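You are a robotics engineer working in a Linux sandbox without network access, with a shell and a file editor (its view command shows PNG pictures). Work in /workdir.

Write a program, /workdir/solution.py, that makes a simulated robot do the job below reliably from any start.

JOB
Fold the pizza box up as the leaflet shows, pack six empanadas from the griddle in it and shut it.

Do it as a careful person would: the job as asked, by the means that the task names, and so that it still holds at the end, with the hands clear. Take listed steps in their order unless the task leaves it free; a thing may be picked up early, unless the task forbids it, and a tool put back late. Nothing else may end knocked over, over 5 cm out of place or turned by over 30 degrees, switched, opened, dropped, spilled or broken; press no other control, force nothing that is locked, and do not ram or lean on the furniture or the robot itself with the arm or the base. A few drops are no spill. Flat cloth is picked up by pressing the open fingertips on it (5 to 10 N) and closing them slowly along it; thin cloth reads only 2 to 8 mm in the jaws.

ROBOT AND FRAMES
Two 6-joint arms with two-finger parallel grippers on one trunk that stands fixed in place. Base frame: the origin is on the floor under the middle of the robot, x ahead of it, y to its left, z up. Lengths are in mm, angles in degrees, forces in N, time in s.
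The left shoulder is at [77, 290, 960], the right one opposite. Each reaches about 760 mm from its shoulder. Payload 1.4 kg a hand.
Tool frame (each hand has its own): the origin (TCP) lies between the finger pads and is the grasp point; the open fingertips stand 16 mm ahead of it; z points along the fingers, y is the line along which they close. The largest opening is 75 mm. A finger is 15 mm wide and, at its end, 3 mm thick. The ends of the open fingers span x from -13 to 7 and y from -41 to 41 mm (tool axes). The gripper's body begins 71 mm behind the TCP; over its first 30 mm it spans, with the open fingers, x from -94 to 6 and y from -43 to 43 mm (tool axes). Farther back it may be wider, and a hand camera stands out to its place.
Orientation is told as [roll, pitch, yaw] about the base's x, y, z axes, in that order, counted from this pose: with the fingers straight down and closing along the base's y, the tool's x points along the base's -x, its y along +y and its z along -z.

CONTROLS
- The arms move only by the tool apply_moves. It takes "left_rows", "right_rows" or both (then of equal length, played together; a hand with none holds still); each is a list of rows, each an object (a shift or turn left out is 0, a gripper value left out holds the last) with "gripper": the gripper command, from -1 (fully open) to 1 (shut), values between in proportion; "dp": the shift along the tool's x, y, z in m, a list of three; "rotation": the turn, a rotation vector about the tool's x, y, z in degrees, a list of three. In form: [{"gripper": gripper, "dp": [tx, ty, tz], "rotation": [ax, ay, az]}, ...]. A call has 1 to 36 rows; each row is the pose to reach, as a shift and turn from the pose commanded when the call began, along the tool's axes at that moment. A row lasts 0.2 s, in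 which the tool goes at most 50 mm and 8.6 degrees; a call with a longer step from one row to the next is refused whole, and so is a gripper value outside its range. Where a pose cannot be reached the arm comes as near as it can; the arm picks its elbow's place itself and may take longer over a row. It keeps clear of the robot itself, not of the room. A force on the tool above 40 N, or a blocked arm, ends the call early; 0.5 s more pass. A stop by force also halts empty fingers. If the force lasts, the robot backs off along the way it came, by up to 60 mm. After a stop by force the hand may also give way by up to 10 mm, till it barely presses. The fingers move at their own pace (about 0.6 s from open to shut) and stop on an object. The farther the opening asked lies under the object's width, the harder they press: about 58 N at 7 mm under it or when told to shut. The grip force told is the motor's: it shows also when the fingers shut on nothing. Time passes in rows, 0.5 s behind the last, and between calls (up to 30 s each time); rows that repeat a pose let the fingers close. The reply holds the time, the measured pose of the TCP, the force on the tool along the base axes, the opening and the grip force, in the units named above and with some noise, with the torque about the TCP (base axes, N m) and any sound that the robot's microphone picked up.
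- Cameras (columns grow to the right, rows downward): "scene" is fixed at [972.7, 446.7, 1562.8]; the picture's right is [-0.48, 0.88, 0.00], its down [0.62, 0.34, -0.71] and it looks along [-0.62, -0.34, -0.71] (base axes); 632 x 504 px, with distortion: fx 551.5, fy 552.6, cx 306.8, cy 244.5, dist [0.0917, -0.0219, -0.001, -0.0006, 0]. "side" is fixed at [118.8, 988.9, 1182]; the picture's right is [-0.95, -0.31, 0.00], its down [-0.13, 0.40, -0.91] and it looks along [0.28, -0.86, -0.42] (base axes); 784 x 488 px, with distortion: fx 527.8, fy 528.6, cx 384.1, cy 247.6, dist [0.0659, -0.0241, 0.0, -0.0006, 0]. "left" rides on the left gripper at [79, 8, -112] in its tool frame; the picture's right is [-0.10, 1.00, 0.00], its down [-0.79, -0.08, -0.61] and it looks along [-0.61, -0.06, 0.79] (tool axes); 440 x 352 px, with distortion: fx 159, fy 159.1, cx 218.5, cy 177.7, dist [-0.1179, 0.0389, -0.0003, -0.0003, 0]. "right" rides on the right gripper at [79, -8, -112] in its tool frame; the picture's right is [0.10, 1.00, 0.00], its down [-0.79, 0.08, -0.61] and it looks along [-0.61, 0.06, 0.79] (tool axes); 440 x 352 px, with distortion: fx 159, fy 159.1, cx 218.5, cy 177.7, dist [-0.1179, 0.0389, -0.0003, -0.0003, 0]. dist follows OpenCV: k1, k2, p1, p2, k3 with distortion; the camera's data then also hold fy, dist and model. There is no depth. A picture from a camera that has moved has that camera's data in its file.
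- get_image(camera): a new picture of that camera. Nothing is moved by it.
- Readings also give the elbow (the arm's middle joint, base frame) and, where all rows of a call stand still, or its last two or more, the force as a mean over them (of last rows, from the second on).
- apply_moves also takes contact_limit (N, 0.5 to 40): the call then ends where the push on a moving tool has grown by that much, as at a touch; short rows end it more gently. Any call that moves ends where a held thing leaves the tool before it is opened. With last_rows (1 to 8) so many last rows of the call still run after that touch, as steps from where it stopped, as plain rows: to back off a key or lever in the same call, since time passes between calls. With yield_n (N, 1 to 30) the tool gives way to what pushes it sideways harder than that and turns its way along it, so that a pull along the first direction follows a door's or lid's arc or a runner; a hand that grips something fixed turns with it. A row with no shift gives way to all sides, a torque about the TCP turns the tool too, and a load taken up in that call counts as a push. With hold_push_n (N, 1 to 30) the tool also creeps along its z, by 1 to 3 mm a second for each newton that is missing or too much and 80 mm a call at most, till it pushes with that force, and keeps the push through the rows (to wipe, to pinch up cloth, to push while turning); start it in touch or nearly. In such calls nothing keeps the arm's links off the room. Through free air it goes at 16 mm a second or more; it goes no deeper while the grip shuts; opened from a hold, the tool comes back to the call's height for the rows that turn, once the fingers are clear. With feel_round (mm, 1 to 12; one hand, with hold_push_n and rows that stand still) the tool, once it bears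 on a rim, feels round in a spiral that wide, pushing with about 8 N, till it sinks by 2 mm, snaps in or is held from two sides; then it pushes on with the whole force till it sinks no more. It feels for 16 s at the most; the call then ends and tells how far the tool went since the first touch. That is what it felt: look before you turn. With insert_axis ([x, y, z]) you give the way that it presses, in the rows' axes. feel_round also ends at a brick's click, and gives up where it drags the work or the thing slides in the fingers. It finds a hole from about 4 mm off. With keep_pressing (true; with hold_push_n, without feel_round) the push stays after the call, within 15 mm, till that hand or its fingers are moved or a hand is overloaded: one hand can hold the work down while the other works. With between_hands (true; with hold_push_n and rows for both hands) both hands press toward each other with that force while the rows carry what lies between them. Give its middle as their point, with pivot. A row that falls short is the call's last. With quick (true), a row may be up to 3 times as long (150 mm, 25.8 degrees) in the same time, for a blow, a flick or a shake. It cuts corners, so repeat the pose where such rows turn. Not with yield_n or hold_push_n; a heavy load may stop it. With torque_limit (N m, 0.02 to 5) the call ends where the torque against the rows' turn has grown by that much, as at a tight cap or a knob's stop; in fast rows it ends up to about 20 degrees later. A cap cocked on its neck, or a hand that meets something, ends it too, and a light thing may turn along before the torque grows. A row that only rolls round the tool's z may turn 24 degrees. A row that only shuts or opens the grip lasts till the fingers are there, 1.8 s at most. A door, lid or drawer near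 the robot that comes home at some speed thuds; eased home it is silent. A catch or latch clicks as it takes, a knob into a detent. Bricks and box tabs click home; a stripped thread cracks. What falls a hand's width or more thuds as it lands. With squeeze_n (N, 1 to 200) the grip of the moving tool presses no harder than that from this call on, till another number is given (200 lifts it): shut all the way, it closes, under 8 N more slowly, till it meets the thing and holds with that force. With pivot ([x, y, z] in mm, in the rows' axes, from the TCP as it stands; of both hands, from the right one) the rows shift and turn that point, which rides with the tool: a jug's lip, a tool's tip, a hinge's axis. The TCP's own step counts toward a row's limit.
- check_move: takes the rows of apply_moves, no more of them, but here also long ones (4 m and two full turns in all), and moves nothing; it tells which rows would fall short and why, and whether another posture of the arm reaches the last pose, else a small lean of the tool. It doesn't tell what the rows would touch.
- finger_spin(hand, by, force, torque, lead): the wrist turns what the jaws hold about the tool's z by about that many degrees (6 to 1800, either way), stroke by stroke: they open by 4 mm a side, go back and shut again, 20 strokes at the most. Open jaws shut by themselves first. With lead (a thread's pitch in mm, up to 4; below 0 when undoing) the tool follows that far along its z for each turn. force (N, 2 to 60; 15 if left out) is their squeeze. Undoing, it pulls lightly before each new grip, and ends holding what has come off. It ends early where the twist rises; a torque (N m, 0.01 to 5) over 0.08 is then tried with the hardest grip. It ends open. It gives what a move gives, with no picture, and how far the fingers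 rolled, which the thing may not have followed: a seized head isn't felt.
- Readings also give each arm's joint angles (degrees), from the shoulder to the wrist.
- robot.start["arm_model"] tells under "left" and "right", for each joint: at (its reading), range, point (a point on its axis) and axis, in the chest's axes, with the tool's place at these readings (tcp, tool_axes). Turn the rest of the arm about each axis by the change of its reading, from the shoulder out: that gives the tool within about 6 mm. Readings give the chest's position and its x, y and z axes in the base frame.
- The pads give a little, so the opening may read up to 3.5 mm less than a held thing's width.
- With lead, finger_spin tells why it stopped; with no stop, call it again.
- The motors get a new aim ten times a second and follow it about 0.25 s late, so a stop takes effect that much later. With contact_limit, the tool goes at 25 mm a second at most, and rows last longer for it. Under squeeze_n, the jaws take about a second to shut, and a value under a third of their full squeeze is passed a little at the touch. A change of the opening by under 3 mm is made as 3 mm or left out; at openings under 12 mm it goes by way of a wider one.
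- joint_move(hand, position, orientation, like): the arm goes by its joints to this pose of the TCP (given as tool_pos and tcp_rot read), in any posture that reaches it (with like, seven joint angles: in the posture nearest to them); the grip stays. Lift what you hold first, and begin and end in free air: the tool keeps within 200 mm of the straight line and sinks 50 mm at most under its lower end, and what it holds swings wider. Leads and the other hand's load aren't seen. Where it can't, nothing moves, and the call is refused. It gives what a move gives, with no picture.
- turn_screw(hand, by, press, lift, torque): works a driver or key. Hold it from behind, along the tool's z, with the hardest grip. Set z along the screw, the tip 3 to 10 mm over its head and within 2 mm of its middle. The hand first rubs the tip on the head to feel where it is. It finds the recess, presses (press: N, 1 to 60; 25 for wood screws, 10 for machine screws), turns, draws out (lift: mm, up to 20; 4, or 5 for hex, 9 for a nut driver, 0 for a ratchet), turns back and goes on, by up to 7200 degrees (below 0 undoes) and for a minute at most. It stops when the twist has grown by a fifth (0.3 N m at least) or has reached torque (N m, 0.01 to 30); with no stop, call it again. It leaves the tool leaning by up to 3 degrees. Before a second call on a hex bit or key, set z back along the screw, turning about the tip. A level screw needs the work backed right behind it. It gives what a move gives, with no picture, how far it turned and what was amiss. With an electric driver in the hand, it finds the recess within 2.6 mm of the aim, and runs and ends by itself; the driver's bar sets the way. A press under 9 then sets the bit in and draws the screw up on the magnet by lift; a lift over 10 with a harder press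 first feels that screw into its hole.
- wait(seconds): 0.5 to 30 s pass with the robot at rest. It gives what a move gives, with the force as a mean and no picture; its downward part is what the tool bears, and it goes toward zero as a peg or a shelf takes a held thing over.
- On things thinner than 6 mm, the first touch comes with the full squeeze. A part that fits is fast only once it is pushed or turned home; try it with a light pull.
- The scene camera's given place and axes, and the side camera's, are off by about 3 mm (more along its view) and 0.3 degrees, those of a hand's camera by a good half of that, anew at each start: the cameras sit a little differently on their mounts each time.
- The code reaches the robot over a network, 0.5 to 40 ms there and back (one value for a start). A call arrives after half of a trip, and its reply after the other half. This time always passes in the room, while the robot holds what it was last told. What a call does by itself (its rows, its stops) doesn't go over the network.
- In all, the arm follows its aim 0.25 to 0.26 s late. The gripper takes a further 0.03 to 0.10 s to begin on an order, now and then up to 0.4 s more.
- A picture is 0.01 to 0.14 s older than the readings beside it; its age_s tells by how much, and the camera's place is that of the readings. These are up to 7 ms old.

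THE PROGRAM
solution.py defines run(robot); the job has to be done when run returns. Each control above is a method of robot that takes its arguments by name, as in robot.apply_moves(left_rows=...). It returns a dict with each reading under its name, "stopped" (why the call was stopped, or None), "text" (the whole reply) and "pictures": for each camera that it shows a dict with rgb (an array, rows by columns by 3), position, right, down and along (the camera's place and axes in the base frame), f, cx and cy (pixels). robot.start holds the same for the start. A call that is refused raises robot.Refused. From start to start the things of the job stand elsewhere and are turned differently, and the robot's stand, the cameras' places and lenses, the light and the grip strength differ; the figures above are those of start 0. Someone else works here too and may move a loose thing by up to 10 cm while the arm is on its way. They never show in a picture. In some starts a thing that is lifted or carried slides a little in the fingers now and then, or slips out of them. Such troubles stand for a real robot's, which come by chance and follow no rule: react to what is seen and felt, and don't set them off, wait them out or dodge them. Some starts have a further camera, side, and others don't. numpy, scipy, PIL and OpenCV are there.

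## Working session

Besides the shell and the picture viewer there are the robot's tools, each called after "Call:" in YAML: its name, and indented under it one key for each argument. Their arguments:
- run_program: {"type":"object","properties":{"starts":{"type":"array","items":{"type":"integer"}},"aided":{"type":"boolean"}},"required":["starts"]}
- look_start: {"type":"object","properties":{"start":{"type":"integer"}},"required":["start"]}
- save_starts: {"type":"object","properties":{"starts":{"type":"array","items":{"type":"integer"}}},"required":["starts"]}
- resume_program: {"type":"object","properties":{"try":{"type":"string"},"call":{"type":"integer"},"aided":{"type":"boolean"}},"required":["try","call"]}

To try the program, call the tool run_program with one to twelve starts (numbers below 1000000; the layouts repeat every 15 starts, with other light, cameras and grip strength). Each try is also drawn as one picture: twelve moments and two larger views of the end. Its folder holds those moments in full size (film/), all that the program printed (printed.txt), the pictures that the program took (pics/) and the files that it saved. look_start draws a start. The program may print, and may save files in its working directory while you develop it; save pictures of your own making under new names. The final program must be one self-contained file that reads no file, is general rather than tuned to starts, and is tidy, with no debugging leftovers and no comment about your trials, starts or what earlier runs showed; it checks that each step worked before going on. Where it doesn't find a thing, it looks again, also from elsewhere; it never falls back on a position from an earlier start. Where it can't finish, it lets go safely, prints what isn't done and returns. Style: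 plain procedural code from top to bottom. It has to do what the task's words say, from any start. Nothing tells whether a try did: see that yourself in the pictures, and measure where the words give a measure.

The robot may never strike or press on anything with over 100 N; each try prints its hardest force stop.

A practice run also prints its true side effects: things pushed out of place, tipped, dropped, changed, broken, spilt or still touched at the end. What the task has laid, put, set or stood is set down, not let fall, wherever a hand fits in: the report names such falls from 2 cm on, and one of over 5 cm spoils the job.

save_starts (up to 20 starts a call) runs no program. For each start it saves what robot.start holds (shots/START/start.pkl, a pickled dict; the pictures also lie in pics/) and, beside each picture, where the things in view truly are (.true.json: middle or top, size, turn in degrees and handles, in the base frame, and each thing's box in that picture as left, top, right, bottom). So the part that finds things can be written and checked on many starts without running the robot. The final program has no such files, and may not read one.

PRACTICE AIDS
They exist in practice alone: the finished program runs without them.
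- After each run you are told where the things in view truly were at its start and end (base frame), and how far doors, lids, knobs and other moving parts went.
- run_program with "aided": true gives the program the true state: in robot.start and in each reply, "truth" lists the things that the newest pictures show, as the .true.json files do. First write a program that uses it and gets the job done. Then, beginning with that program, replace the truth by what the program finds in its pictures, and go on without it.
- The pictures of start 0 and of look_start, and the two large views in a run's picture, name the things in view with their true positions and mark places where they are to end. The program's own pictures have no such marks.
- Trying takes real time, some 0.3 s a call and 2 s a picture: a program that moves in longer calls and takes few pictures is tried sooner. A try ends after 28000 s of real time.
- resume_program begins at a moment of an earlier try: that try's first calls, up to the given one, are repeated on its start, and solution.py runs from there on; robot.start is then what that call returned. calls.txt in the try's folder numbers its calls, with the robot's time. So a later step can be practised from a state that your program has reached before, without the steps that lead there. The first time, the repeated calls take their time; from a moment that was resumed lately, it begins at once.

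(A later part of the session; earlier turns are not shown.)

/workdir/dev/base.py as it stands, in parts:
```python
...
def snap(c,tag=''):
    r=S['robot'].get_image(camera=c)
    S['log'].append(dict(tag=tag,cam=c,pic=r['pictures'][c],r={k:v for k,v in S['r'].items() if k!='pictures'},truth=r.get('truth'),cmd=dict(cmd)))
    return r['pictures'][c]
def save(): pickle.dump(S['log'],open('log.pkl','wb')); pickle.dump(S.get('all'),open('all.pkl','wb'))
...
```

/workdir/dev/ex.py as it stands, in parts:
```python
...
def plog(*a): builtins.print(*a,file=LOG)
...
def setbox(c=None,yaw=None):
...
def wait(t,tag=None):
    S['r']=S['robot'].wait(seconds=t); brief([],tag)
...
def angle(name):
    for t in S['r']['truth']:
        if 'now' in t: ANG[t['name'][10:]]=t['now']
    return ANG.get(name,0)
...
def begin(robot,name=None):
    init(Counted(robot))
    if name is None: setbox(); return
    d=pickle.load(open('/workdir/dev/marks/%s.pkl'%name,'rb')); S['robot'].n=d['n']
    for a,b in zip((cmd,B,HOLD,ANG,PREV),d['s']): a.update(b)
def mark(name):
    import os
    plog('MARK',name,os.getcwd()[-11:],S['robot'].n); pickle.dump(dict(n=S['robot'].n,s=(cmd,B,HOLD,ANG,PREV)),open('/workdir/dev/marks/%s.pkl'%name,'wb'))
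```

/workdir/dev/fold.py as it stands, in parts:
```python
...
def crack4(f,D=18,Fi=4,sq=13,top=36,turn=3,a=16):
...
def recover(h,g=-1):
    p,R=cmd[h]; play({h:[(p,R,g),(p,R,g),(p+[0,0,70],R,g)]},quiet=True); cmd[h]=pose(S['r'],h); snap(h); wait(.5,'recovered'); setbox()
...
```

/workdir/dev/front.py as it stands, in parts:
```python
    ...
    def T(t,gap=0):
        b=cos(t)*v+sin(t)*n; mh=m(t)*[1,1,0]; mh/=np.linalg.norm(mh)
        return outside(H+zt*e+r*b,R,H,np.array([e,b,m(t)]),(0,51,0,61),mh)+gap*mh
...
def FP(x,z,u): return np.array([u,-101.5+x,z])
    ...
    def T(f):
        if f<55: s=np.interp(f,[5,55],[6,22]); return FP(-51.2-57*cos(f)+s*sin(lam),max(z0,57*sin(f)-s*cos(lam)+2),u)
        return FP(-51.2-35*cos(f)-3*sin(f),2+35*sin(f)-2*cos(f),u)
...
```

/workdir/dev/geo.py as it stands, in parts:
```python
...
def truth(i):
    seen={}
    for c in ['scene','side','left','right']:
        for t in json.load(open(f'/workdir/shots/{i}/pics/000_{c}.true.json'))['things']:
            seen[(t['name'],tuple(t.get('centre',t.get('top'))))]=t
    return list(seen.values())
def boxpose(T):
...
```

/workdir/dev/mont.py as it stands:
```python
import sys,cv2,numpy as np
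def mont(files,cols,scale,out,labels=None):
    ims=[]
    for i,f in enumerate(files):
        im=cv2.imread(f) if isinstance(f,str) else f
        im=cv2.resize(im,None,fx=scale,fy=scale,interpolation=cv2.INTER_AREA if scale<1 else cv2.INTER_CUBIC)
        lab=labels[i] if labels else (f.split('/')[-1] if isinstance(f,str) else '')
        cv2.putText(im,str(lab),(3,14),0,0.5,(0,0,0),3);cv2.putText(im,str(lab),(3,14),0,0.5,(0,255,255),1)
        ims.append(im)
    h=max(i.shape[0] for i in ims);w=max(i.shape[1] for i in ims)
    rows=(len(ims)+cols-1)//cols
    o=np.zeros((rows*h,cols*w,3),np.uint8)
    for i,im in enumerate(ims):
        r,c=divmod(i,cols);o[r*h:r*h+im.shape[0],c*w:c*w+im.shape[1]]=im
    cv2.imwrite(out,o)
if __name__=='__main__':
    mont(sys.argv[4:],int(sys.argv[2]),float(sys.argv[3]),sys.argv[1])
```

```bash
cd /workdir; cat dev/model.py dev/clear.py dev/cal6.py dev/pnp.py dev/geo.py; cat dry lg; ls runs/064_start6 runs/064_start6/pics | head -40; cat runs/064_start6/log.txt | cut -c1-220
```

```text
import numpy as np
from scipy.spatial.transform import Rotation as Rot
def rect(a,b,c,d): return [(a,c),(b,c),(b,d),(a,d)]
# name: parent, pivot, axis, convex outline in the flat blank
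PAN={'B':(None,(0,0),(1,0),rect(-101.5,101.5,-101.5,101.5)),
 'FW':('B',(0,-101.5),(-1,0),rect(-101.5,101.5,-152.7,-101.5)),
 'WT':('FW',(0,-152.7),(-1,0),rect(-99.5,99.5,-159.3,-152.7)),
 'IW':('WT',(0,-159.3),(-1,0),[(-96.5,-209.5),(96.5,-209.5),(99,-159.3),(-99,-159.3)]),
 'BW':('B',(0,101.5),(1,0),rect(-101.5,101.5,101.5,154)),
 'LID':('BW',(0,154),(1,0),rect(-97.1,97.1,154,346)),
 'LF':('LID',(0,346),(1,0),[(-92,346),(92,346),(81,390.3),(-81,390.3)])}
for n,s in(('R',1),('L',-1)):
    m=lambda P:[(s*u,v) for u,v in P]
    PAN[n+'S']=('B',(s*101.5,0),(0,-s),m(rect(101.5,153.3,-98.2,98.2)))
    for e,t in(('F',-1),('B',1)):
        PAN[n+e+'E']=(n+'S',(s*128,t*98.2),(t,0),m([(u,t*v) for u,v in((104.5,98.2),(151.5,98.2),(151.5,138),(141.5,158.5),(104.5,158.5))]))
    PAN[n+'W']=('LID',(s*97.1,250),(0,-s),m([(97.1,157),(114,166),(125,178),(133,190),(141,207),(141,324),(97.1,342)]))
def frames(A):
    "each panel's (R,t): box point = R@flat point+t; flat points have z=0 at mid thickness"
    F={'B':(np.eye(3),np.array([0,0,1.5]))}
    for n,(par,pv,ax,_) in PAN.items():
        if par is None: continue
        Q=Rot.from_rotvec(np.array([*ax,0.])*np.radians(A.get(n,0))).as_matrix(); p=np.array([*pv,0.]); R,t=F[par]
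        F[n]=(R@Q,t+R@(p-Q@p))
    return F
EDG={}
for n,v in PAN.items():
    P=np.array(v[3],float); d=np.roll(P,-1,0)-P; N=np.c_[d[:,1],-d[:,0]]/np.linalg.norm(d,axis=1)[:,None]
    N*=np.sign(((P-P.mean(0))*N).sum(1))[:,None]; EDG[n]=(N,(N*P).sum(1))
def dist(P,F,n):
    R,t=F[n]; q=(P-t)@R; N,c=EDG[n]; a=(q[:,:2]@N.T-c).max(1); b=abs(q[:,2])-1.5
    return np.hypot(np.maximum(a,0),np.maximum(b,0))+np.minimum(np.maximum(a,b),0)
def hand(w):
    "surface points in the tool frame, from the middle of the fingertips"
    P=[]
    for s in np.arange(0,88,2.):
        x0=np.interp(s,[0,16,44,66],[-6,-20,-50,-94]); th=np.interp(s,[0,16,71],[3,7,22])
        for x in np.linspace(x0,6,max(3,int((6-x0)/5))):
            for f in(-1,1):
                for y in(0,th*np.interp(x,[-20,0],[.6,1])): P.append([x,f*min(w/2+y,max(43,w/2+3+s*.25)),-s])
    for x in np.linspace(-94,6,11):
        for y in np.linspace(-43,43,9):
            for z in(-87,-102,-117): P.append([x,y,z])
    for d in np.array(np.meshgrid(*[[-22,0,22]]*3)).reshape(3,-1).T: P.append(np.array([79,0,-128])+d)
    return np.array(P)
def near(tip,R,w,A,skip=(),f=0):
    P=np.array(tip)+(hand(w)-[0,f*w/2,0])@R.T; F=frames(A)
    return min((dist(P,F,n).min(),n) for n in PAN if n not in skip)
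from base import *
import re
from scipy.optimize import least_squares
HP=np.array([[-80,30,-75],[-80,-30,-75],[-5,30,-80],[-5,-30,-80],[-44,0,-120],[-44,0,-166],[79,0,-112],[30,0,-130],[-10,0,-10],[-35,0,-45.]]); HI_=[0,0,0,0,1,1,2,3,4,4]
def balls(h,p,R):
    p,R,sh,el,wr,W,A,Bm=fk(h,ik(h,p,R),True)
    return np.r_[p+HP@R.T,[W+70*Bm[:,0],W+35*Bm[:,0],wr],[wr+(el-wr)*s for s in(.2,.4,.6,.8,1)]]
KIND=np.array(HI_+[5,5,6]+[7]*5)
RAD=np.array([25,45,25,12,25,40,45,40.])
def gap(a,b,r=RAD): r=r[KIND]; return (np.linalg.norm(a[...,:,None,:]-b[...,None,:,:],axis=-1)-r[:,None]-r).min((-1,-2))
def shelf(P,r=RAD,y=(155,855,790)):
    d=np.stack([P[...,0]-y[0],P[...,2]-y[1],y[2]-P[...,2],abs(P[...,1])-440],-1)
    return (np.linalg.norm(np.maximum(d,0),axis=-1)+np.minimum(d.max(-1),0)-r[KIND]).min(-1)
if __name__=='__main__':
    O=pickle.load(open('../runs/035_start6/chk.pkl','rb')); A=[];Sh=[];SN=[]
    for W,t in O:
        m=[(int(k),w) for k,w in re.findall(r'\(row (\d+): ([^;]*);',t)]
        k,w=min(m) if m else (32,'')
        if k==1: continue
        mid=lambda h:balls(h,(W[h][k-2][0]+W[h][min(k-1,30)][0])/2,W[h][0][1])
        if len(W)==2:
            if 'other arm' in w: A.append([mid('left'),mid('right')])
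        else: (Sh if 'body' in w else SN).append(mid('left'))
    A,Sh,SN=map(np.array,(A,Sh,SN))
    res=lambda z: np.r_[gap(A[:,0],A[:,1],z[:8]),shelf(Sh,z[:8],z[8:]),np.minimum(shelf(SN,z[:8],z[8:]),0),(z-np.r_[RAD,155,855,790])*.1]
    z=least_squares(res,np.r_[RAD,155,855,790],loss='soft_l1',f_scale=4).x
    print(z.round(),np.percentile(gap(A[:,0],A[:,1],z[:8]),[2,16,50,84,98]),np.percentile(shelf(Sh,z[:8],z[8:]),[2,16,50,84,98]))
from base import *
from scipy.optimize import least_squares
def grav(h,q):
    p,R,sh,el,wr,W,A,B=fk(h,q,True); ms=[((sh+el)/2,1.3),((el+wr)/2,1.0),((wr+W)/2,0.8),(W+R@[0,0,70],0.9)]
    return np.array([sum(np.cross(c-o,[0,0,-m*9.81e-3])@ax for c,m in ms[k:]) for o,ax,k in((sh,A[:,1],0),(el,A[:,1],1),(wr,A[:,1],2),(W,B[:,0]*SG[h],3))])
def model(h,pt,Rt,x):
    q=ik(h,pt,Rt); q2=q+x[:6]; q2[1:5]+=grav(h,q)*x[6:10]
    p,R=fk(h,q2); p=p+R@x[10:13]; R=R@Rot.from_rotvec(x[13:16],degrees=True).as_matrix()
    Q=Rot.from_rotvec(x[19:22],degrees=True).as_matrix(); return Q@(p-[400,150,743])+[400,150,743]+x[16:19],Q@R
def fitmodel(D,h):
    dd=[d for d in D if d['h']==h]
    def res(x):
        o=[]
        for d in dd:
            p,R=model(h,d['pt'],d['Rt'],x); o.append(np.r_[p-d['ph'],4*Rot.from_matrix(R@d['Rh'].T).as_rotvec(degrees=True)])
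        return np.r_[np.ravel(o),x*0.2]
    return least_squares(res,np.zeros(22)).x
if __name__=='__main__':
    D=pickle.load(open('../runs/003_start6/cal.pkl','rb'))
    pickle.dump({h:fitmodel(D,h) for h in('left','right')},open('x6.pkl','wb'))
else:
    X=pickle.load(open('/workdir/dev/x6.pkl','rb'))
    def true(h,r=None): return model(h,*pose(r or S['r'],h),X[h])
    def reading(h,p,R):
        a,A=np.array(p,float),R
        for _ in range(3):
            b,B=model(h,a,A,X[h]); a=a+p-b; A=R@B.T@A
        return a,A
import numpy as np,cv2,pickle,sys
from base import *
from geo import project,boxpose
from scipy.optimize import least_squares
HALF=[(0,390.3),(81,390.3),(92,348),(98.5,348),(98.5,341),(141,324),(141,207),(133,190),(125,178),(114,166),(104,159.5),(104.5,158.5),(141.5,158.5),(151.5,138),(151.5,99),(153.3,98),(153.3,-98),(151.5,-99),(151.5,-138),(141.5,-158.5),(104.5,-158.5),(101.5,-153),(99.5,-154),(96.5,-209.5),(73,-209.5),(72,-212.5),(40,-212.5),(39,-209.5),(0,-209.5)]
POLY=np.array(HALF+[(-u,v) for u,v in HALF[-2:0:-1]],float)
def samples(step=5):
    P=[];N=[];I=[]
    for i,(a,b) in enumerate(zip(POLY,np.roll(POLY,-1,0))):
        L=np.linalg.norm(b-a)
        if L<12: continue
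        t=(b-a)/L
        for s in np.linspace(3,L-3,int(L/step)): P.append(a+t*s);N.append([-t[1],t[0]]);I.append(i)
    return np.array(P),np.array(N),np.array(I)
SP,SN,SI=samples()
def camRT(c): return np.array(c['position']),np.c_[c['right'],c['down'],c['along']]
def withRT(c,p,R): d=dict(c);d.update(position=p,right=R[:,0],down=R[:,1],along=R[:,2]);return d
def fit(cam,c,yaw,ranges=(25,18,10,6,4,3,3),dbg=None):
    Rb=rz(np.degrees(yaw)); P=np.c_[SP,0*SI+0.]@Rb.T+[c[0],c[1],743]; Q=P+np.c_[SN,0*SI]@Rb.T; T=P+np.c_[SN[:,1],-SN[:,0],0*SI]@Rb.T
    im=cam['rgb'].astype(np.float32); p,R=camRT(cam); U,_,Vt=np.linalg.svd(R);R=U@Vt
    p0,Rs=p,R
    for rg in ranges:
        cc=withRT(cam,p,R); a=project(cc,P); t=project(cc,T)-a; t/=np.linalg.norm(t,axis=1)[:,None]; n=np.c_[-t[:,1],t[:,0]]; n*=np.sign(((project(cc,Q)-a)*n).sum(1))[:,None]
        s=np.arange(-rg-4,rg+4.01,0.5); g=(a[:,None]+n[:,None]*s[None,:,None]).astype(np.float32)
        pr=cv2.remap(im,g[...,0],g[...,1],cv2.INTER_LINEAR)
        B=pr[...,2]; wood=(pr[...,0]-B)/(pr[...,0]+10)
        gr=B[:,6:-10]-B[:,10:-6]
        ok=(wood[:,16:]>0.33)&(wood[:,:-16]<0.28)&(B[:,:-16]>70)
        sc=np.where(ok,gr,0); k=sc.argmax(1); i=np.arange(len(k)); v=(sc[i,k]>15)&(k>0)&(k<sc.shape[1]-1)&((P-p)@R[:,2]>20)&(a>2).all(1)&(a<np.array(im.shape[1::-1])-3).all(1)
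        k=np.clip(k,1,sc.shape[1]-2); den=gr[i,k-1]-2*gr[i,k]+gr[i,k+1]
        off=s[8:-8][k]+0.5*np.clip(0.5*(gr[i,k-1]-gr[i,k+1])/np.where(abs(den)<1e-6,1,den),-1,1)
        m=(a+n*off[:,None])[v]; nn=n[v]
        def res(x):
            c2=withRT(cam,p0+x[:3],Rot.from_rotvec(x[3:6]/100).as_matrix()@Rs)
            return np.r_[((project(c2,P[v])-m)*nn).sum(1)+x[6],x[:3]/20*rg/6,x[3:6]/10*rg/6,x[6]*3]
        x0=np.r_[p-p0,Rot.from_matrix(R@Rs.T).as_rotvec()*100,0]
        o=least_squares(res,x0,loss='cauchy',f_scale=max(0.4,rg/8)); p=p0+o.x[:3];R=Rot.from_rotvec(o.x[3:6]/100).as_matrix()@Rs
    e=o.fun[:-7]; cov=np.linalg.inv(o.jac.T@o.jac)*0.3**2
    if dbg is not None:
        d=cv2.resize(cam['rgb'][...,::-1],None,fx=2,fy=2); 
        for q in project(withRT(cam,p,R),P[(P-p)@R[:,2]>20]): cv2.circle(d,tuple(np.clip(q*2+1,-9,2000).astype(int)),1,(0,0,255),-1)
        for q in m: cv2.circle(d,tuple((q*2+1).astype(int)),1,(255,0,0),-1)
        dbg.append(d)
    return p,R,v.sum(),np.median(abs(e)),cov,o.x[6],(SI[v],e)
def handpose(l,p,R):
    pc,Rc=camRT(l['pic']); pt,Rt=pose(l['r'],l['cam']); U,_,Vt=np.linalg.svd(Rc);Rc=U@Vt
    D=R@Rc.T; return p+D@(pt-pc),D@Rt
if __name__=='__main__':
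    L=pickle.load(open(sys.argv[1]+'/log.pkl','rb')); out=[];dbg=[]
    c,yaw=boxpose([t for l in L for t in l['truth']])
    for l in L:
        if l['tag']!='cal': continue
        h=l['cam'];p,R,n,e,cov,b,_=fit(l['pic'],c,yaw,dbg=dbg); pt,Rt=pose(l['r'],h); ph,Rh=handpose(l,p,R)
        q=joints(l['r'],h); qt=ik(h,ph,Rh)
        print(h[0],n,'%.2f %.2f'%(e,b),np.sqrt(np.diag(cov))[:3].max().round(1),'dp',ph-pt,'dr',np.degrees(Rot.from_matrix(Rh@Rt.T).as_rotvec()),'q',q.round(0),'dq',qt-q if qt is not None else None)
        out.append(dict(h=h,q=q,pt=pt,Rt=Rt,ph=ph,Rh=Rh,n=n,e=e,cov=cov,cmd=l['cmd'][h],F=l['r'][h+'_wrist_force']))
    pickle.dump(out,open(sys.argv[1]+'/cal.pkl','wb'))
    from mont import mont
    mont(dbg[::4],4,0.5,'/workdir/dev/out/a.png')
import json,pickle,numpy as np,cv2,collections
def project(cam,P):
    P=np.asarray(P,float); d=P-np.array(cam['position'])
    z=d@np.array(cam['along']); x=d@np.array(cam['right'])/z; y=d@np.array(cam['down'])/z
    k1,k2,p1,p2,k3=cam['dist']; r2=x*x+y*y; k=1+k1*r2+k2*r2*r2+k3*r2**3
    xd=x*k+2*p1*x*y+p2*(r2+2*x*x); yd=y*k+p1*(r2+2*y*y)+2*p2*x*y
    return np.stack([cam['f']*xd+cam['cx'],cam['fy']*yd+cam['cy']],-1)
def truth(i):
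    seen={}
    for c in ['scene','side','left','right']:
        for t in json.load(open(f'/workdir/shots/{i}/pics/000_{c}.true.json'))['things']:
            seen[(t['name'],tuple(t.get('centre',t.get('top'))))]=t
    return list(seen.values())
def boxpose(T):
    b=[t for t in T if t['name']=='pizza box'][0]
    c=np.array(b['centre']); yaw=np.radians(b['yaw'])
    # refine
    angs=[]
    for t in T:
        if t['name'] in('pizza box front wall','pizza box wall top','pizza box inner wall'):
            d=c-np.array(t['centre']); angs.append((np.arctan2(d[1],d[0])-np.pi/2,np.hypot(d[0],d[1])**2))
        if t['name'] in('pizza box back wall','pizza box lid','pizza box lid flap'):
            d=np.array(t['centre'])-c; angs.append((np.arctan2(d[1],d[0])-np.pi/2,np.hypot(d[0],d[1])**2))
    if angs:
        a=np.array(angs); yaw=np.average(a[:,0],weights=a[:,1])
    return c,yaw
if __name__=='__main__':
    acc=collections.defaultdict(list)
    ims=[]
    for i in range(15):
        T=truth(i); c,yaw=boxpose(T)
        R=np.array([[np.cos(yaw),-np.sin(yaw),0],[np.sin(yaw),np.cos(yaw),0],[0,0,1]])
        for t in T:
            if 'pivot' in t:
                acc[t['name']].append(np.r_[(np.array(t['centre'])-c)@R,(np.array(t['pivot'])-c)@R,np.array(t['axis'])@R,(np.array(t['handles'][0])-c)@R if 'handles' in t else [0,0,0]])
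        d=pickle.load(open(f'/workdir/shots/{i}/start.pkl','rb'))
        for cn in ['scene','side']:
            cam=d['pictures'][cn]
            u,v=np.meshgrid(np.arange(-200,200,0.5),np.arange(450,-250,-0.5))
            P=c+np.stack([u,v,0*u+1.5],-1)@R.T
            px=project(cam,P).astype(np.float32)
            ims.append(cv2.remap(cam['rgb'][...,::-1],px[...,0],px[...,1],cv2.INTER_CUBIC))
    np.set_printoptions(precision=1,suppress=True,linewidth=200)
    for k,v in acc.items(): print(k,len(v),np.mean(v,0))
    np.save('/workdir/dev/out/rect.npy',np.array(ims))
    from mont import mont
    mont(ims,10,0.22,'/workdir/dev/out/a.png',list(range(30)))
#!/usr/bin/env python3
import sys,os,pickle; sys.path[:0]=['/workdir','/workdir/dev']; os.chdir('/workdir/dev/out')
import numpy as np, ex, base, clear
from base import *
from builtins import print
class Mock:
    Refused=RuntimeError
    def __init__(s): s.start=pickle.load(open('/workdir/shots/6/start.pkl','rb')); s.start['truth']=[]; s.w={'left':75,'right':75}; s.P=None
    def rep(s):
        if s.P is None: s.P=dict(cmd)
        r=dict(stopped=None,text='',clock=0,truth=[],pictures={c:None for c in('left','right','scene','side')})
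        for h,(p,R) in s.P.items(): r.update({h+'_tool_pos':p,h+'_tcp_rot':R2rpy(R),h+'_gripper_width':s.w[h],h+'_grasp_force':0})
        return r
    def apply_moves(s,**k):
        if s.P is None: s.P=dict(C0)
        P0=dict(s.P); n=max(len(k.get(h+'_rows',[])) for h in P0); g=999; sh=999
        for i in range(n):
            for h in P0:
                if h+'_rows' in k:
                    r=k[h+'_rows'][i]; p,R=P0[h]; s.P[h]=(p+R@r['dp']*1000,R@Rot.from_rotvec(r['rotation'],degrees=True).as_matrix())
                    if 'gripper' in r: s.w[h]=67 if r['gripper']==1 and s.w[h]>60 and s.P[h][0][2]<790 else 37.5*(1-r['gripper'])
                    if margin(h,*s.P[h])<0: print('row margin',h,ik(h,*s.P[h]))
            b=[clear.balls(h,*s.P[h]) for h in P0]; g=min(g,clear.gap(*b)); sh=min(sh,*map(clear.shelf,b))
        if g<25 or sh<15: print('gap %.0f shelf %.0f'%(g,sh),[(s.P[h][0]).round() for h in P0])
        return s.rep()
    def get_image(s,**k): return s.rep()
    def wait(s,**k): return s.rep()
b0=ex.begin; C0={}
def begin(r,n=None): b0(r,n); C0.update(cmd)
ex.begin=begin; ex.mark=lambda n:None; base.save=ex.save=lambda:None
pl=ex.plog
def plog(*a):
    if a[0]=='MARGIN': print(*a)
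    pl(*a)
ex.plog=plog; ex.Far.__init__=lambda s:None
def ld(h,p,R,F,M):
    if margin(h,*loaded(h,p,R,F,M))<0: print('loaded margin',h,p,ik(h,*loaded(h,p,R,F,M)))
    return p,R
ex.loaded=ld
import solution; solution.run(Mock()); print('dry end:',open('log.txt').read().split('\n')[-2][:100])
#!/bin/bash
d=$(ls -d /workdir/runs/*/ | tail -1); echo $d; cut -c1-${2:-190} $d/log.txt | tail -${1:-60}
runs/064_start6:
all.pkl
calls.txt
film
film.png
log.pkl
log.txt
pics
printed.txt
solution.py

runs/064_start6/pics:
254_left.json
254_left.png
in: r [ -10 -112   16][ -9 -82  16] F[ -8 -11  -2] w30/0.1 box=393,209,742/6/0 RS=90
in FW 89.8 WT 69.7 IW 108.4 30.4 0.1 []
12 FW 90.0 WT 73.1 IW 106.0 9.9 8.9 []
12 FW 89.9 WT 74.1 IW 105.0 9.9 8.7 []
16 FW 90.2 WT 74.4 IW 104.8 9.9 16.5 []
16 FW 90.2 WT 74.4 IW 104.8 9.9 16.2 []
16 FW 90.2 WT 74.4 IW 104.8 9.9 16.3 []
20 FW 90.2 WT 74.6 IW 104.7 9.9 16.7 []
20 FW 90.2 WT 74.6 IW 104.7 9.9 16.5 []
20 FW 90.2 WT 74.7 IW 104.6 9.9 16.6 []
24 FW 90.1 WT 76.0 IW 104.3 9.0 19.7 []
24 FW 90.0 WT 76.1 IW 104.2 9.0 22.6 []
24 FW 90.0 WT 76.2 IW 104.1 9.0 23.2 []
28 FW 90.0 WT 76.2 IW 104.1 8.8 28.2 []
28 FW 90.0 WT 76.2 IW 104.1 8.8 28.2 []
32 FW 90.0 WT 76.3 IW 104.1 8.8 28.3 []
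32 FW 89.9 WT 76.3 IW 104.0 8.8 27.9 []
40 FW 89.9 WT 76.3 IW 104.0 8.8 34.1 []
200 FW 89.8 WT 76.6 IW 103.8 8.6 58.0 []
open: r [ -14 -117   10][-14 -87   9] F[3 3 0] w30/0.1 box=393,206,742/6/0 IW=102 WT=77 RS=89 LS=89
open FW 89.6 WT 77.1 IW 101.9 29.5 0.1 []
MARK clicked /064_start6 206
```

View /workdir/start0/pics/000_scene.png

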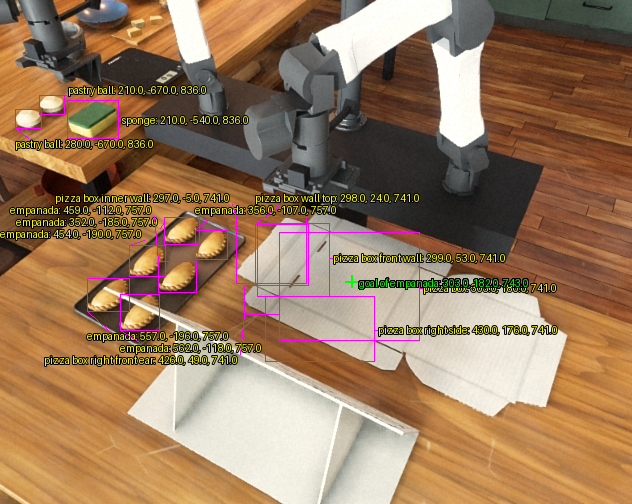

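```bash
cd /workdir; cat > solution.py <<'E'
import sys; sys.path.insert(0,'/workdir/dev')
from f2 import *
def show(t):
    angle(''); plog(t,'FW %.1f WT %.1f IW %.1f'%tuple(ANG[k] for k in('front wall','wall top','inner wall')),[l for l in S['r']['text'].split('\n') if 'sound' in l or 'click' in l or 'hear' in l])
def run(robot):
    begin(robot,'clicked'); h='left'; setbox()
    try:
        R=ori(-90)
        for u in(55,-40):
            mv(h,(FP(6,90,u),R,0),squeeze_n=200); mv(h,(FP(6,62,u),R,0),(FP(6,53,u),R,0),step=8,tag='land'); show('land')
            for D in(8,14,20,26):
                mv(h,*[(FP(6,54,u),R,0,0,None,D*Z)]*6,tag=D); show(D)
            mv(h,(FP(6,54,u),R,0),(FP(6,90,u),R,0)); wait(3); show('rest')
        snap('left'); snap('side'); mark('pressed')
    except Far: pass
    save()
E
./dry
```

```text
gap 23 shelf 177 [array([369., 114., 848.]), array([370., -95., 953.])]
gap 24 shelf 166 [array([369., 114., 811.]), array([370., -95., 953.])]
gap 24 shelf 166 [array([369., 114., 812.]), array([370., -95., 953.])]
gap 24 shelf 166 [array([369., 114., 812.]), array([370., -95., 953.])]
gap 24 shelf 166 [array([369., 114., 812.]), array([370., -95., 953.])]
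gap 24 shelf 166 [array([369., 114., 812.]), array([370., -95., 953.])]
gap 24 shelf 166 [array([369., 114., 848.]), array([370., -95., 953.])]
dry end: rest FW 89.6 WT 77.1 IW 101.9 []
```

Call:
resume_program:
  try: "064_start6"
  call: 206
  aided: true

```text
start 6: the program ran to its end; ended at 397 s after 9 calls; force stops 0; side effects: none; picture: runs/065_start6/film.png
truly, at the start (base frame, mm): pizza box middle [408.0, 156.0, 741.0], turned 8.0 degrees; empanada middle [358.0, -203.0, 757.0], turned -6.0 degrees; pizza box inside top [408.0, 158.0, 743.0], turned 8.0 degrees; empanada middle [460.0, -205.0, 757.0], turned 5.0 degrees; empanada middle [359.0, -125.0, 757.0], turned 3.0 degrees; empanada middle [563.0, -207.0, 757.0], turned -3.0 degrees; empanada middle [462.0, -127.0, 757.0], turned -4.0 degrees; empanada middle [565.0, -129.0, 757.0], turned 4.0 degrees; pizza box left side middle [283.0, 138.0, 741.0], turned to 0.0 degrees (shut 90.0, open 0.0); pizza box left front ear middle [301.0, 12.0, 741.0], turned to -0.0 degrees (shut 90.0, open 0.0); pizza box front wall middle [427.0, 30.0, 741.0], turned to -0.0 degrees (shut 90.0, open 0.0); pizza box wall top middle [431.0, 2.0, 741.0], turned to -0.0 degrees (shut 90.0, open 0.0); pizza box inner wall middle [435.0, -27.0, 741.0], turned to 0.0 degrees (shut 90.0, open 0.0); pizza box left back ear middle [265.0, 263.0, 741.0], turned to 0.0 degrees (shut 90.0, open 0.0); pizza box back wall middle [390.0, 282.0, 741.0], turned to -0.0 degrees (shut 90.0, open 0.0); griddle middle [461.0, -168.0, 745.0], turned -91.0 degrees
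truly, at the end (base frame, mm): pizza box middle [393.0, 206.0, 742.0], turned 6.0 degrees; empanada middle [358.0, -203.0, 757.0], turned -6.0 degrees; pizza box inside top [393.0, 208.0, 743.0], turned 6.0 degrees; empanada middle [460.0, -205.0, 757.0], turned 5.0 degrees; empanada middle [359.0, -125.0, 757.0], turned 3.0 degrees; empanada middle [563.0, -207.0, 757.0], turned -3.0 degrees; empanada middle [462.0, -127.0, 757.0], turned -4.0 degrees; empanada middle [565.0, -129.0, 757.0], turned 4.0 degrees; pizza box wall top middle [404.0, 108.0, 793.0], turned to 90.5 degrees (shut 90.0, open 0.0); pizza box inner wall middle [403.0, 112.0, 767.0], turned to 88.7 degrees (shut 90.0, open 0.0); pizza box front wall middle [404.0, 105.0, 767.0], turned to 89.4 degrees (shut 90.0, open 0.0); pizza box left front ear middle [332.0, 101.0, 767.0], turned to 89.6 degrees (shut 90.0, open 0.0); pizza box left side middle [292.0, 196.0, 767.0], turned to 89.2 degrees (shut 90.0, open 0.0); pizza box right side middle [494.0, 217.0, 767.0], turned to 89.2 degrees (shut 90.0, open 0.0); pizza box left back ear middle [309.0, 302.0, 767.0], turned to 78.5 degrees (shut 90.0, open 0.0); griddle middle [461.0, -168.0, 745.0], turned -91.0 degrees
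truly, parts that move: pizza box left side turns from 90 (shut) to 0 (open) degrees: 0 at the start, 0 to 89.2 on the way, 89.2 at the end; pizza box left front ear turns from 90 (shut) to 0 (open) degrees: -0 at the start, -0 to 89.9 on the way, 89.6 at the end; pizza box front wall turns from 90 (shut) to 0 (open) degrees: -0 at the start, -0 to 90.2 on the way, 89.4 at the end; pizza box wall top turns from 90 (shut) to 0 (open) degrees: -0 at the start, -0 to 90.5 on the way, 90.5 at the end; pizza box inner wall turns from 90 (shut) to 0 (open) degrees: 0 at the start, 0 to 108.5 on the way, 88.7 at the end; pizza box left back ear turns from 90 (shut) to 0 (open) degrees: 0 at the start, 0 to 78.5 on the way, 78.5 at the end; pizza box back wall turns from 90 (shut) to 0 (open) degrees: -0 at the start, -0 to -0 on the way, -0 at the end; pizza box right back ear turns from 90 (shut) to 0 (open) degrees: 73.8 at the start, 73.7 to 73.8 on the way, 73.7 at the end
```

```bash
cd /workdir; ./lg
```

```text
/workdir/runs/065_start6/
land: l [ 56 -96  57] F[ 3 -3 -1] w0/40.9 
land FW 89.6 WT 77.1 IW 101.9 []
8: l [ 55 -97  54] F[ 1 -1 -8] w0/41.1 WT=81 IW=98 heard: click, click
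8 FW 89.5 WT 80.7 IW 98.4 ['heard: click, click']
14: l [ 55 -96  53] F[  5  -4 -13] w0/40.7 
14 FW 89.5 WT 81.0 IW 98.1 []
20: l [ 54 -96  52] F[  5  -4 -19] w0/40.6 WT=84 IW=95
20 FW 89.5 WT 84.4 IW 94.8 []
26: l [ 54 -96  51] F[  4  -4 -25] w0/40.5 WT=90 IW=89
26 FW 89.6 WT 90.5 IW 88.7 []
rest FW 89.4 WT 90.5 IW 88.7 []
None: l [-31 -95  89] F[0 0 0] w0/40.7 GAP25 FW=89 LBE=78 left hand out of reach, : row 4 (row 4: the arm would meet the other arm; short by 7.0 mm and 0.0 degrees)
```

```bash
cd /workdir
cat > dev/f3.py <<'E'
from f2 import *
def grab3(f,al=55,D=6,sq=45,dw=7):
    h,O,o,L=f.h,f.O,f.o,f.L; t0=angle(f.name); s=min(26,L*sin(t0)-1); plog('--- grab3',f.name,t0,s)
    X=lambda t: L*cos(t)+1.5*sin(t); Zt=lambda t: 1.5+L*sin(t)-1.5*cos(t)-s; Wd=lambda t: s*cos(t)/sin(t)+3/sin(t)
    w0=min(75,Wd(t0)+18); low=Zt(t0)<4; r0=-2.3*low
    mv(h,(f.P(X(t0)+8,70),O(0),w0,o),squeeze_n=sq)
    mv(h,(f.P(X(t0)+8,Zt(t0)+10),O(r0),w0,o),(f.P(X(t0)+8,Zt(t0)),O(r0),w0,o,None,low*3*Z),step=15,tag='in')
    ts=np.degrees(np.arctan2(s,np.linspace(s/np.tan(np.radians(t0)),0,11)))
    way=[(f.P(X(t),Zt(t)),O(0),Wd(t),o,G(Wd(t)-3) if t<89 else 1,(D if low else 2)*Z) for t in ts]
    mv(h,*way,way[-1],tag='th90')
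    r=L-s; T=lambda t,r=r: f.P(r*cos(t)+1.5*sin(t),1.5+r*sin(t)-1.5*cos(t))
    if al:
        way=[(T(90+a),O(a),3,o,1,3*Z) for a in np.linspace(0,al,9)]
        mv(h,*way[1:],tag='rolled',turn=8); snap(h); wait(dw,'dwell'); mv(h,*way[-2::-1],tag='back',turn=8)
    mv(h,(f.P(10,r),O(0),60),(f.P(12,r),O(0),60),(f.P(20,75),O(0),60),step=20); snap(h); wait(.5,'rest'); setbox()
def wing(f,al=55):
    plog('=====',f.name)
    for i in range(7):
        a=angle(f.name)
        if a>70: break
        try: crack4(f) if a<9 else grab3(f,al*(a>28))
        except Far: recover(f.h)
E
cat > solution.py <<'E'
import sys; sys.path.insert(0,'/workdir/dev')
from f3 import *
def run(robot):
    begin(robot,'clicked'); h='left'; setbox()
    try:
        R=ori(-90); u=55
        mv('right',([-60,-400,200],ori(0),75))
        mv(h,(FP(6,90,u),R,0),squeeze_n=200); mv(h,(FP(6,62,u),R,0),(FP(6,53,u),R,0),step=8,tag='land')
        mv(h,*[(FP(6,54,u),R,0,0,None,D*Z) for D in(8,14,20,26,26,26,26)],tag='pressed')
        mv(h,(FP(6,54,u),R,0),(FP(6,110,u),R,0)); mv(h,([97,250,110],R,60)); snap(h); wait(.5,'front'); mark('front')
        wing(FL['RW']); mv(h,([0,300,110],ori(0),60)); wing(FL['LF']); mv(h,([-97,250,110],ori(-90),60)); wing(FL['LW']); mark('wings')
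    except Far: pass
    save()
E
./dry
```

```text
dry end: nobox
```

Call:
resume_program:
  try: "064_start6"
  call: 206
  aided: true

```text
start 6: the program ran to its end; ended at 541 s after 102 calls; force stops 0; side effects: none; picture: runs/066_start6/film.png
truly, at the start (base frame, mm): pizza box middle [408.0, 156.0, 741.0], turned 8.0 degrees; empanada middle [358.0, -203.0, 757.0], turned -6.0 degrees; pizza box inside top [408.0, 158.0, 743.0], turned 8.0 degrees; empanada middle [460.0, -205.0, 757.0], turned 5.0 degrees; empanada middle [359.0, -125.0, 757.0], turned 3.0 degrees; empanada middle [563.0, -207.0, 757.0], turned -3.0 degrees; empanada middle [462.0, -127.0, 757.0], turned -4.0 degrees; empanada middle [565.0, -129.0, 757.0], turned 4.0 degrees; pizza box left side middle [283.0, 138.0, 741.0], turned to 0.0 degrees (shut 90.0, open 0.0); pizza box left front ear middle [301.0, 12.0, 741.0], turned to -0.0 degrees (shut 90.0, open 0.0); pizza box front wall middle [427.0, 30.0, 741.0], turned to -0.0 degrees (shut 90.0, open 0.0); pizza box wall top middle [431.0, 2.0, 741.0], turned to -0.0 degrees (shut 90.0, open 0.0); pizza box inner wall middle [435.0, -27.0, 741.0], turned to 0.0 degrees (shut 90.0, open 0.0); pizza box left back ear middle [265.0, 263.0, 741.0], turned to 0.0 degrees (shut 90.0, open 0.0); pizza box back wall middle [390.0, 282.0, 741.0], turned to -0.0 degrees (shut 90.0, open 0.0); griddle middle [461.0, -168.0, 745.0], turned -91.0 degrees
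truly, at the end (base frame, mm): pizza box middle [369.0, 172.0, 742.0], turned 7.0 degrees; empanada middle [358.0, -203.0, 757.0], turned -6.0 degrees; pizza box inside top [369.0, 173.0, 743.0], turned 7.0 degrees; empanada middle [460.0, -205.0, 757.0], turned 5.0 degrees; empanada middle [359.0, -125.0, 757.0], turned 3.0 degrees; empanada middle [563.0, -207.0, 757.0], turned -3.0 degrees; empanada middle [462.0, -127.0, 757.0], turned -4.0 degrees; empanada middle [565.0, -129.0, 757.0], turned 4.0 degrees; pizza box left lid wing middle [223.0, 409.0, 742.0], turned to 0.0 degrees (shut 90.0, open 0.0); pizza box lid middle [339.0, 419.0, 742.0], turned to -0.0 degrees (shut 90.0, open 0.0); pizza box left back ear middle [283.0, 266.0, 767.0], turned to 77.9 degrees (shut 90.0, open 0.0); pizza box lid flap middle [328.0, 517.0, 763.0], turned to 84.7 degrees (shut 90.0, open 0.0); pizza box back wall middle [354.0, 298.0, 742.0], turned to 0.0 degrees (shut 90.0, open 0.0); pizza box right lid wing middle [437.0, 434.0, 762.0], turned to 85.1 degrees (shut 90.0, open 0.0); griddle middle [461.0, -168.0, 745.0], turned -91.0 degrees; pizza box right back ear middle [431.0, 286.0, 767.0], turned to 73.2 degrees (shut 90.0, open 0.0)
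truly, parts that move: pizza box left side turns from 90 (shut) to 0 (open) degrees: 0 at the start, 0 to 89.2 on the way, 89.2 at the end; pizza box left front ear turns from 90 (shut) to 0 (open) degrees: -0 at the start, -0 to 89.6 on the way, 89.6 at the end; pizza box front wall turns from 90 (shut) to 0 (open) degrees: -0 at the start, -0 to 89.7 on the way, 89.4 at the end; pizza box wall top turns from 90 (shut) to 0 (open) degrees: -0 at the start, -0 to 90.2 on the way, 90.2 at the end; pizza box inner wall turns from 90 (shut) to 0 (open) degrees: 0 at the start, 0 to 101.9 on the way, 89 at the end; pizza box left back ear turns from 90 (shut) to 0 (open) degrees: 0 at the start, 0 to 78.5 on the way, 77.9 at the end; pizza box back wall turns from 90 (shut) to 0 (open) degrees: -0 at the start, -0.1 to 0.5 on the way, 0 at the end; pizza box right side turns from 90 (shut) to 0 (open) degrees: 88.6 at the start, 88.6 to 89.2 on the way, 89.2 at the end
```

```bash
cd /workdir; ./lg 90 150
```

```text
/workdir/runs/066_start6/
land: l [ 56 -96  55] F[ 3 -3  0] w0/40.3 
pressed: l [ 54 -97  51] F[  4  -3 -25] w0/41.3 WT=90 IW=89 heard: click, click
front: LBE=78
MARK front /066_start6 214
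===== right lid wing
--- crack4 right lid wing 18 4 13 36 3 16
land: l [ 78 250   2][145 250  -2] F[ 2  1 -6] w66/0.0 
close: l [ 76 248  -1][135 249  -5] F[ -8  -1 -20] w59/14.9 box=394,207,742/6/0 RW=1
crack: l [ 82 248   0][ 86 248   1] F[  1   0 -15] w4/0.0 box=394,206,742/6/0 RW=13
rest: 
--- grab3 right lid wing 13.4 9.196907753742922
in: l [ 73 252   3][143 252  -1] F[ 3  0 -3] w70/0.1 
th90: l [ 89 250  31][ 94 250  31] F[-1  1 -4] w5/35.0 box=378,203,742/6/0 RW=71
rest: box=372,200,742/8/0 RW=33
--- grab3 right lid wing 33.0 22.964117540661192
in: l [ 78 252   2][138 252  -1] F[ 3  0 -3] w60/0.1 
th90: l [ 94 251  18] F[-8  0 -4] w2/57.8 RW=89
rolled: l [ 79 252   7] F[-3  2  1] w2/58.2 box=371,201,742/8/0 RW=144
dwell: 
back: l [ 95 254  19] F[ 7  0 -2] w2/57.8 box=370,204,742/7/0 RW=90
rest: box=371,204,742/7/0 RW=85
===== lid flap
--- crack4 lid flap 18 4 13 36 3 16
land: l [  0 330   2][ -1 397  -1] F[-2 -1 -5] w67/0.0 
close: l [  1 329   1][  1 388  -2] F[  1  -3 -20] w59/13.0 box=371,206,742/7/0
crack: l [  1 328   0][  1 379  22] F[ -2  -6 -18] w55/8.7 lid flap=37
rest: box=371,205,742/7/0 lid flap=14
--- grab3 lid flap 13.7 9.491929870706906
in: l [  0 325   3][  0 394  -1] F[ 3  3 -3] w70/0.0 
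th90: l [  1 335  33] F[-2  0 -5] w2/32.6 box=372,193,742/7/0 lid flap=85 RBE=73
rest: box=373,183,741/7/0 lid flap=40
--- grab3 lid flap 39.6 26
in: l [  1 332   2][  1 386  -1] F[-6 -3 -1] w54/0.0 box=373,183,742/7/0
th90: l [ -3 340   4] F[ 1 -1  2] w2/57.7 box=371,179,742/7/0 lid flap=87
rolled: l [  7 323  13][  7 332  23] F[  2  -5 -18] w13/46.3 box=371,164,742/5/0 lid flap=116 LID=4
dwell: box=370,163,742/5/0 lid flap=119 LID=2
back: l [ -4 339  12] F[8 6 1] w2/58.2 box=369,177,742/7/0 lid flap=87 LID=1
rest: lid flap=70 LID=0
--- grab3 lid flap 69.6 26
in: l [  1 340  16][  0 370  16] F[-1 -1  0] w31/0.1 
th90: l [ -1 345  12] F[-6 -5  2] w2/57.9 box=370,178,742/7/0 lid flap=89
rolled: l [ -1 326   5] F[-1  1 -2] w2/58.0 box=370,168,742/7/0 lid flap=143
dwell: 
back: l [ -2 339  12] F[4 4 1] w2/58.6 box=369,171,742/7/0 lid flap=89
rest: box=369,172,742/7/0 lid flap=85
===== left lid wing
--- crack4 left lid wing 18 4 13 36 3 16
land: l [-149  251    5][-82 251   8] F[0 0 0] w67/0.2  left hand out of reach, : row 6 (row 6: the arm would meet the robot's body; short by 3.0 mm a
recovered: 
--- crack4 left lid wing 18 4 13 36 3 16
land: l [-146  256   11][-80 256  14] F[0 0 0] w66/0.1  left hand out of reach, : row 6 (row 6: the arm would meet the robot's body; short by 7.0 mm a
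recovered: 
--- crack4 left lid wing 18 4 13 36 3 16
land: l [-147  253   11][-81 253  14] F[0 0 0] w66/0.0  left hand out of reach, : row 6 (row 6: the arm would meet the robot's body; short by 3.0 mm a
recovered: 
--- crack4 left lid wing 18 4 13 36 3 16
land: l [-149  255    8][-83 255  11] F[0 0 0] w66/0.2  left hand out of reach, : row 6 (row 6: the arm would meet the robot's body; short by 5.0 mm a
recovered: 
--- crack4 left lid wing 18 4 13 36 3 16
land: l [-147  254    7][-81 254  10] F[0 0 0] w66/0.0  left hand out of reach, : row 7 (row 7: the arm would meet the robot's body; short by 10.0 mm 
recovered: 
--- crack4 left lid wing 18 4 13 36 3 16
land: l [-149  249    1][-82 249   4] F[0 0 0] w66/0.1  left hand out of reach, : row 7 (row 7: the arm would meet the robot's body; short by 3.0 mm a
recovered: 
--- crack4 left lid wing 18 4 13 36 3 16
land: l [-152  248    1][-86 248   3] F[ -1   2 -12] w66/0.1 
close: l [-152  248    1][-86 248   3] F[0 0 0] w66/0.0  left hand out of reach, : row 1 (row 1: the arm would meet the robot's body; short by 29.0 mm
recovered: 
MARK wings /066_start6 308
```

```bash
cd /workdir/dev; python3 - <<'E'
from geo import *
for i in range(15):
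    T=truth(i); c,yaw=boxpose(T); g=[t for t in T if t['name']=='griddle']; E=[t for t in T if t['name']=='empanada']
    P=np.array([t['centre'][:2] for t in E])
    print(i,'box',c[:2],round(np.degrees(yaw)),'griddle',g[0]['centre'][:2] if g else None,g[0]['yaw'] if g else None,len(E),'dR',np.sort(np.hypot(*(P-[60,-300]).T)).round().astype(int),'dL',np.sort(np.hypot(*(P-[60,300]).T)).round().astype(int)[[0,-1]],'yaw',[int(t['yaw']) for t in E][:3], sorted(set(t['name'] for t in T if 'pizza' not in t['name'])-{'griddle','empanada'}))
print(E[0])
E
python3 - <<'E'
import sys; sys.path.insert(0,'/workdir/dev')
from mont import mont
import cv2
mont([cv2.imread(f'/workdir/shots/{i}/pics/000_scene.png') for i in range(15)],4,0.62,'/workdir/dev/out/a.png',list(range(15)))
E
```

```text
0 box [303. 180.] -2 griddle None None 6 dR [314 353 409 441 508 534] dL [503 702] yaw [-5, 3, -8] ['pastry ball', 'sponge']
1 box [460.  87.] 1 griddle None None 6 dR [324 361 422 451 522 545] dL [675 798] yaw [-151, -160, -159] ['kitchen scale', 'pastry ball', 'pestle', 'sponge']
2 box [396.  88.] 26 griddle [348.0, -255.0] -85.0 6 dR [189 197 291 298 394 398] dL [555 704] yaw [10, 3, 9] []
3 box [389. 212.] -5 griddle [468.0, -162.0] -96.0 6 dR [322 362 416 449 515 541] dL [515 718] yaw [-8, -1, -2] ['sponge']
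4 box [331. 161.] 59 griddle None None 6 dR [524 587 594 650 671 722] dL [598 717] yaw [69, 76, 67] []
5 box [398. 165.] -5 griddle [430.0, -197.0] 66.0 6 dR [282 343 359 410 448 488] dL [512 729] yaw [154, 160, 162] []
6 box [408. 156.] 8 griddle [461.0, -168.0] -91.0 6 dR [313 346 411 438 512 533] dL [520 714] yaw [-6, 5, 3] []
7 box [421. 233.] -3 griddle [455.0, -211.0] 25.0 6 dR [356 365 402 433 442 472] dL [536 754] yaw [119, 120, 113] ['sponge']
8 box [334. 128.] 19 griddle None None 6 dR [296 324 397 418 499 516] dL [528 714] yaw [8, 7, 0] []
9 box [411. 106.] -20 griddle None None 6 dR [371 393 473 490 575 589] dL [603 804] yaw [174, -179, -178] ['pastry ball', 'sponge']
10 box [428. 163.] -3 griddle None None 6 dR [393 395 496 497 599 600] dL [655 843] yaw [-1, 8, 1] ['kitchen scale', 'pastry ball', 'pestle', 'sponge']
11 box [351. 110.] 27 griddle [398.0, -234.0] 73.0 6 dR [235 282 327 363 425 453] dL [531 738] yaw [169, 158, 168] []
12 box [374. 173.] -11 griddle [382.0, -151.0] -89.0 6 dR [246 289 342 374 441 466] dL [467 647] yaw [-2, 5, -1] []
13 box [534. 131.] 20 griddle [504.0, -248.0] -88.0 6 dR [342 352 445 453 548 554] dL [613 800] yaw [-3, 7, -2] []
14 box [398. 209.] 14 griddle [537.0, -183.0] -107.0 6 dR [385 433 473 513 566 600] dL [569 787] yaw [-19, -20, -11] ['sponge']
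{'name': 'empanada', 'centre': [624.0, -249.0, 757.0], 'size': [83.0, 43.0, 27.0], 'yaw': -19.0, 'tilt': 0, 'foot_top_z': [744.0, 771.0], 'box': [185, 197, 205, 217]}
```

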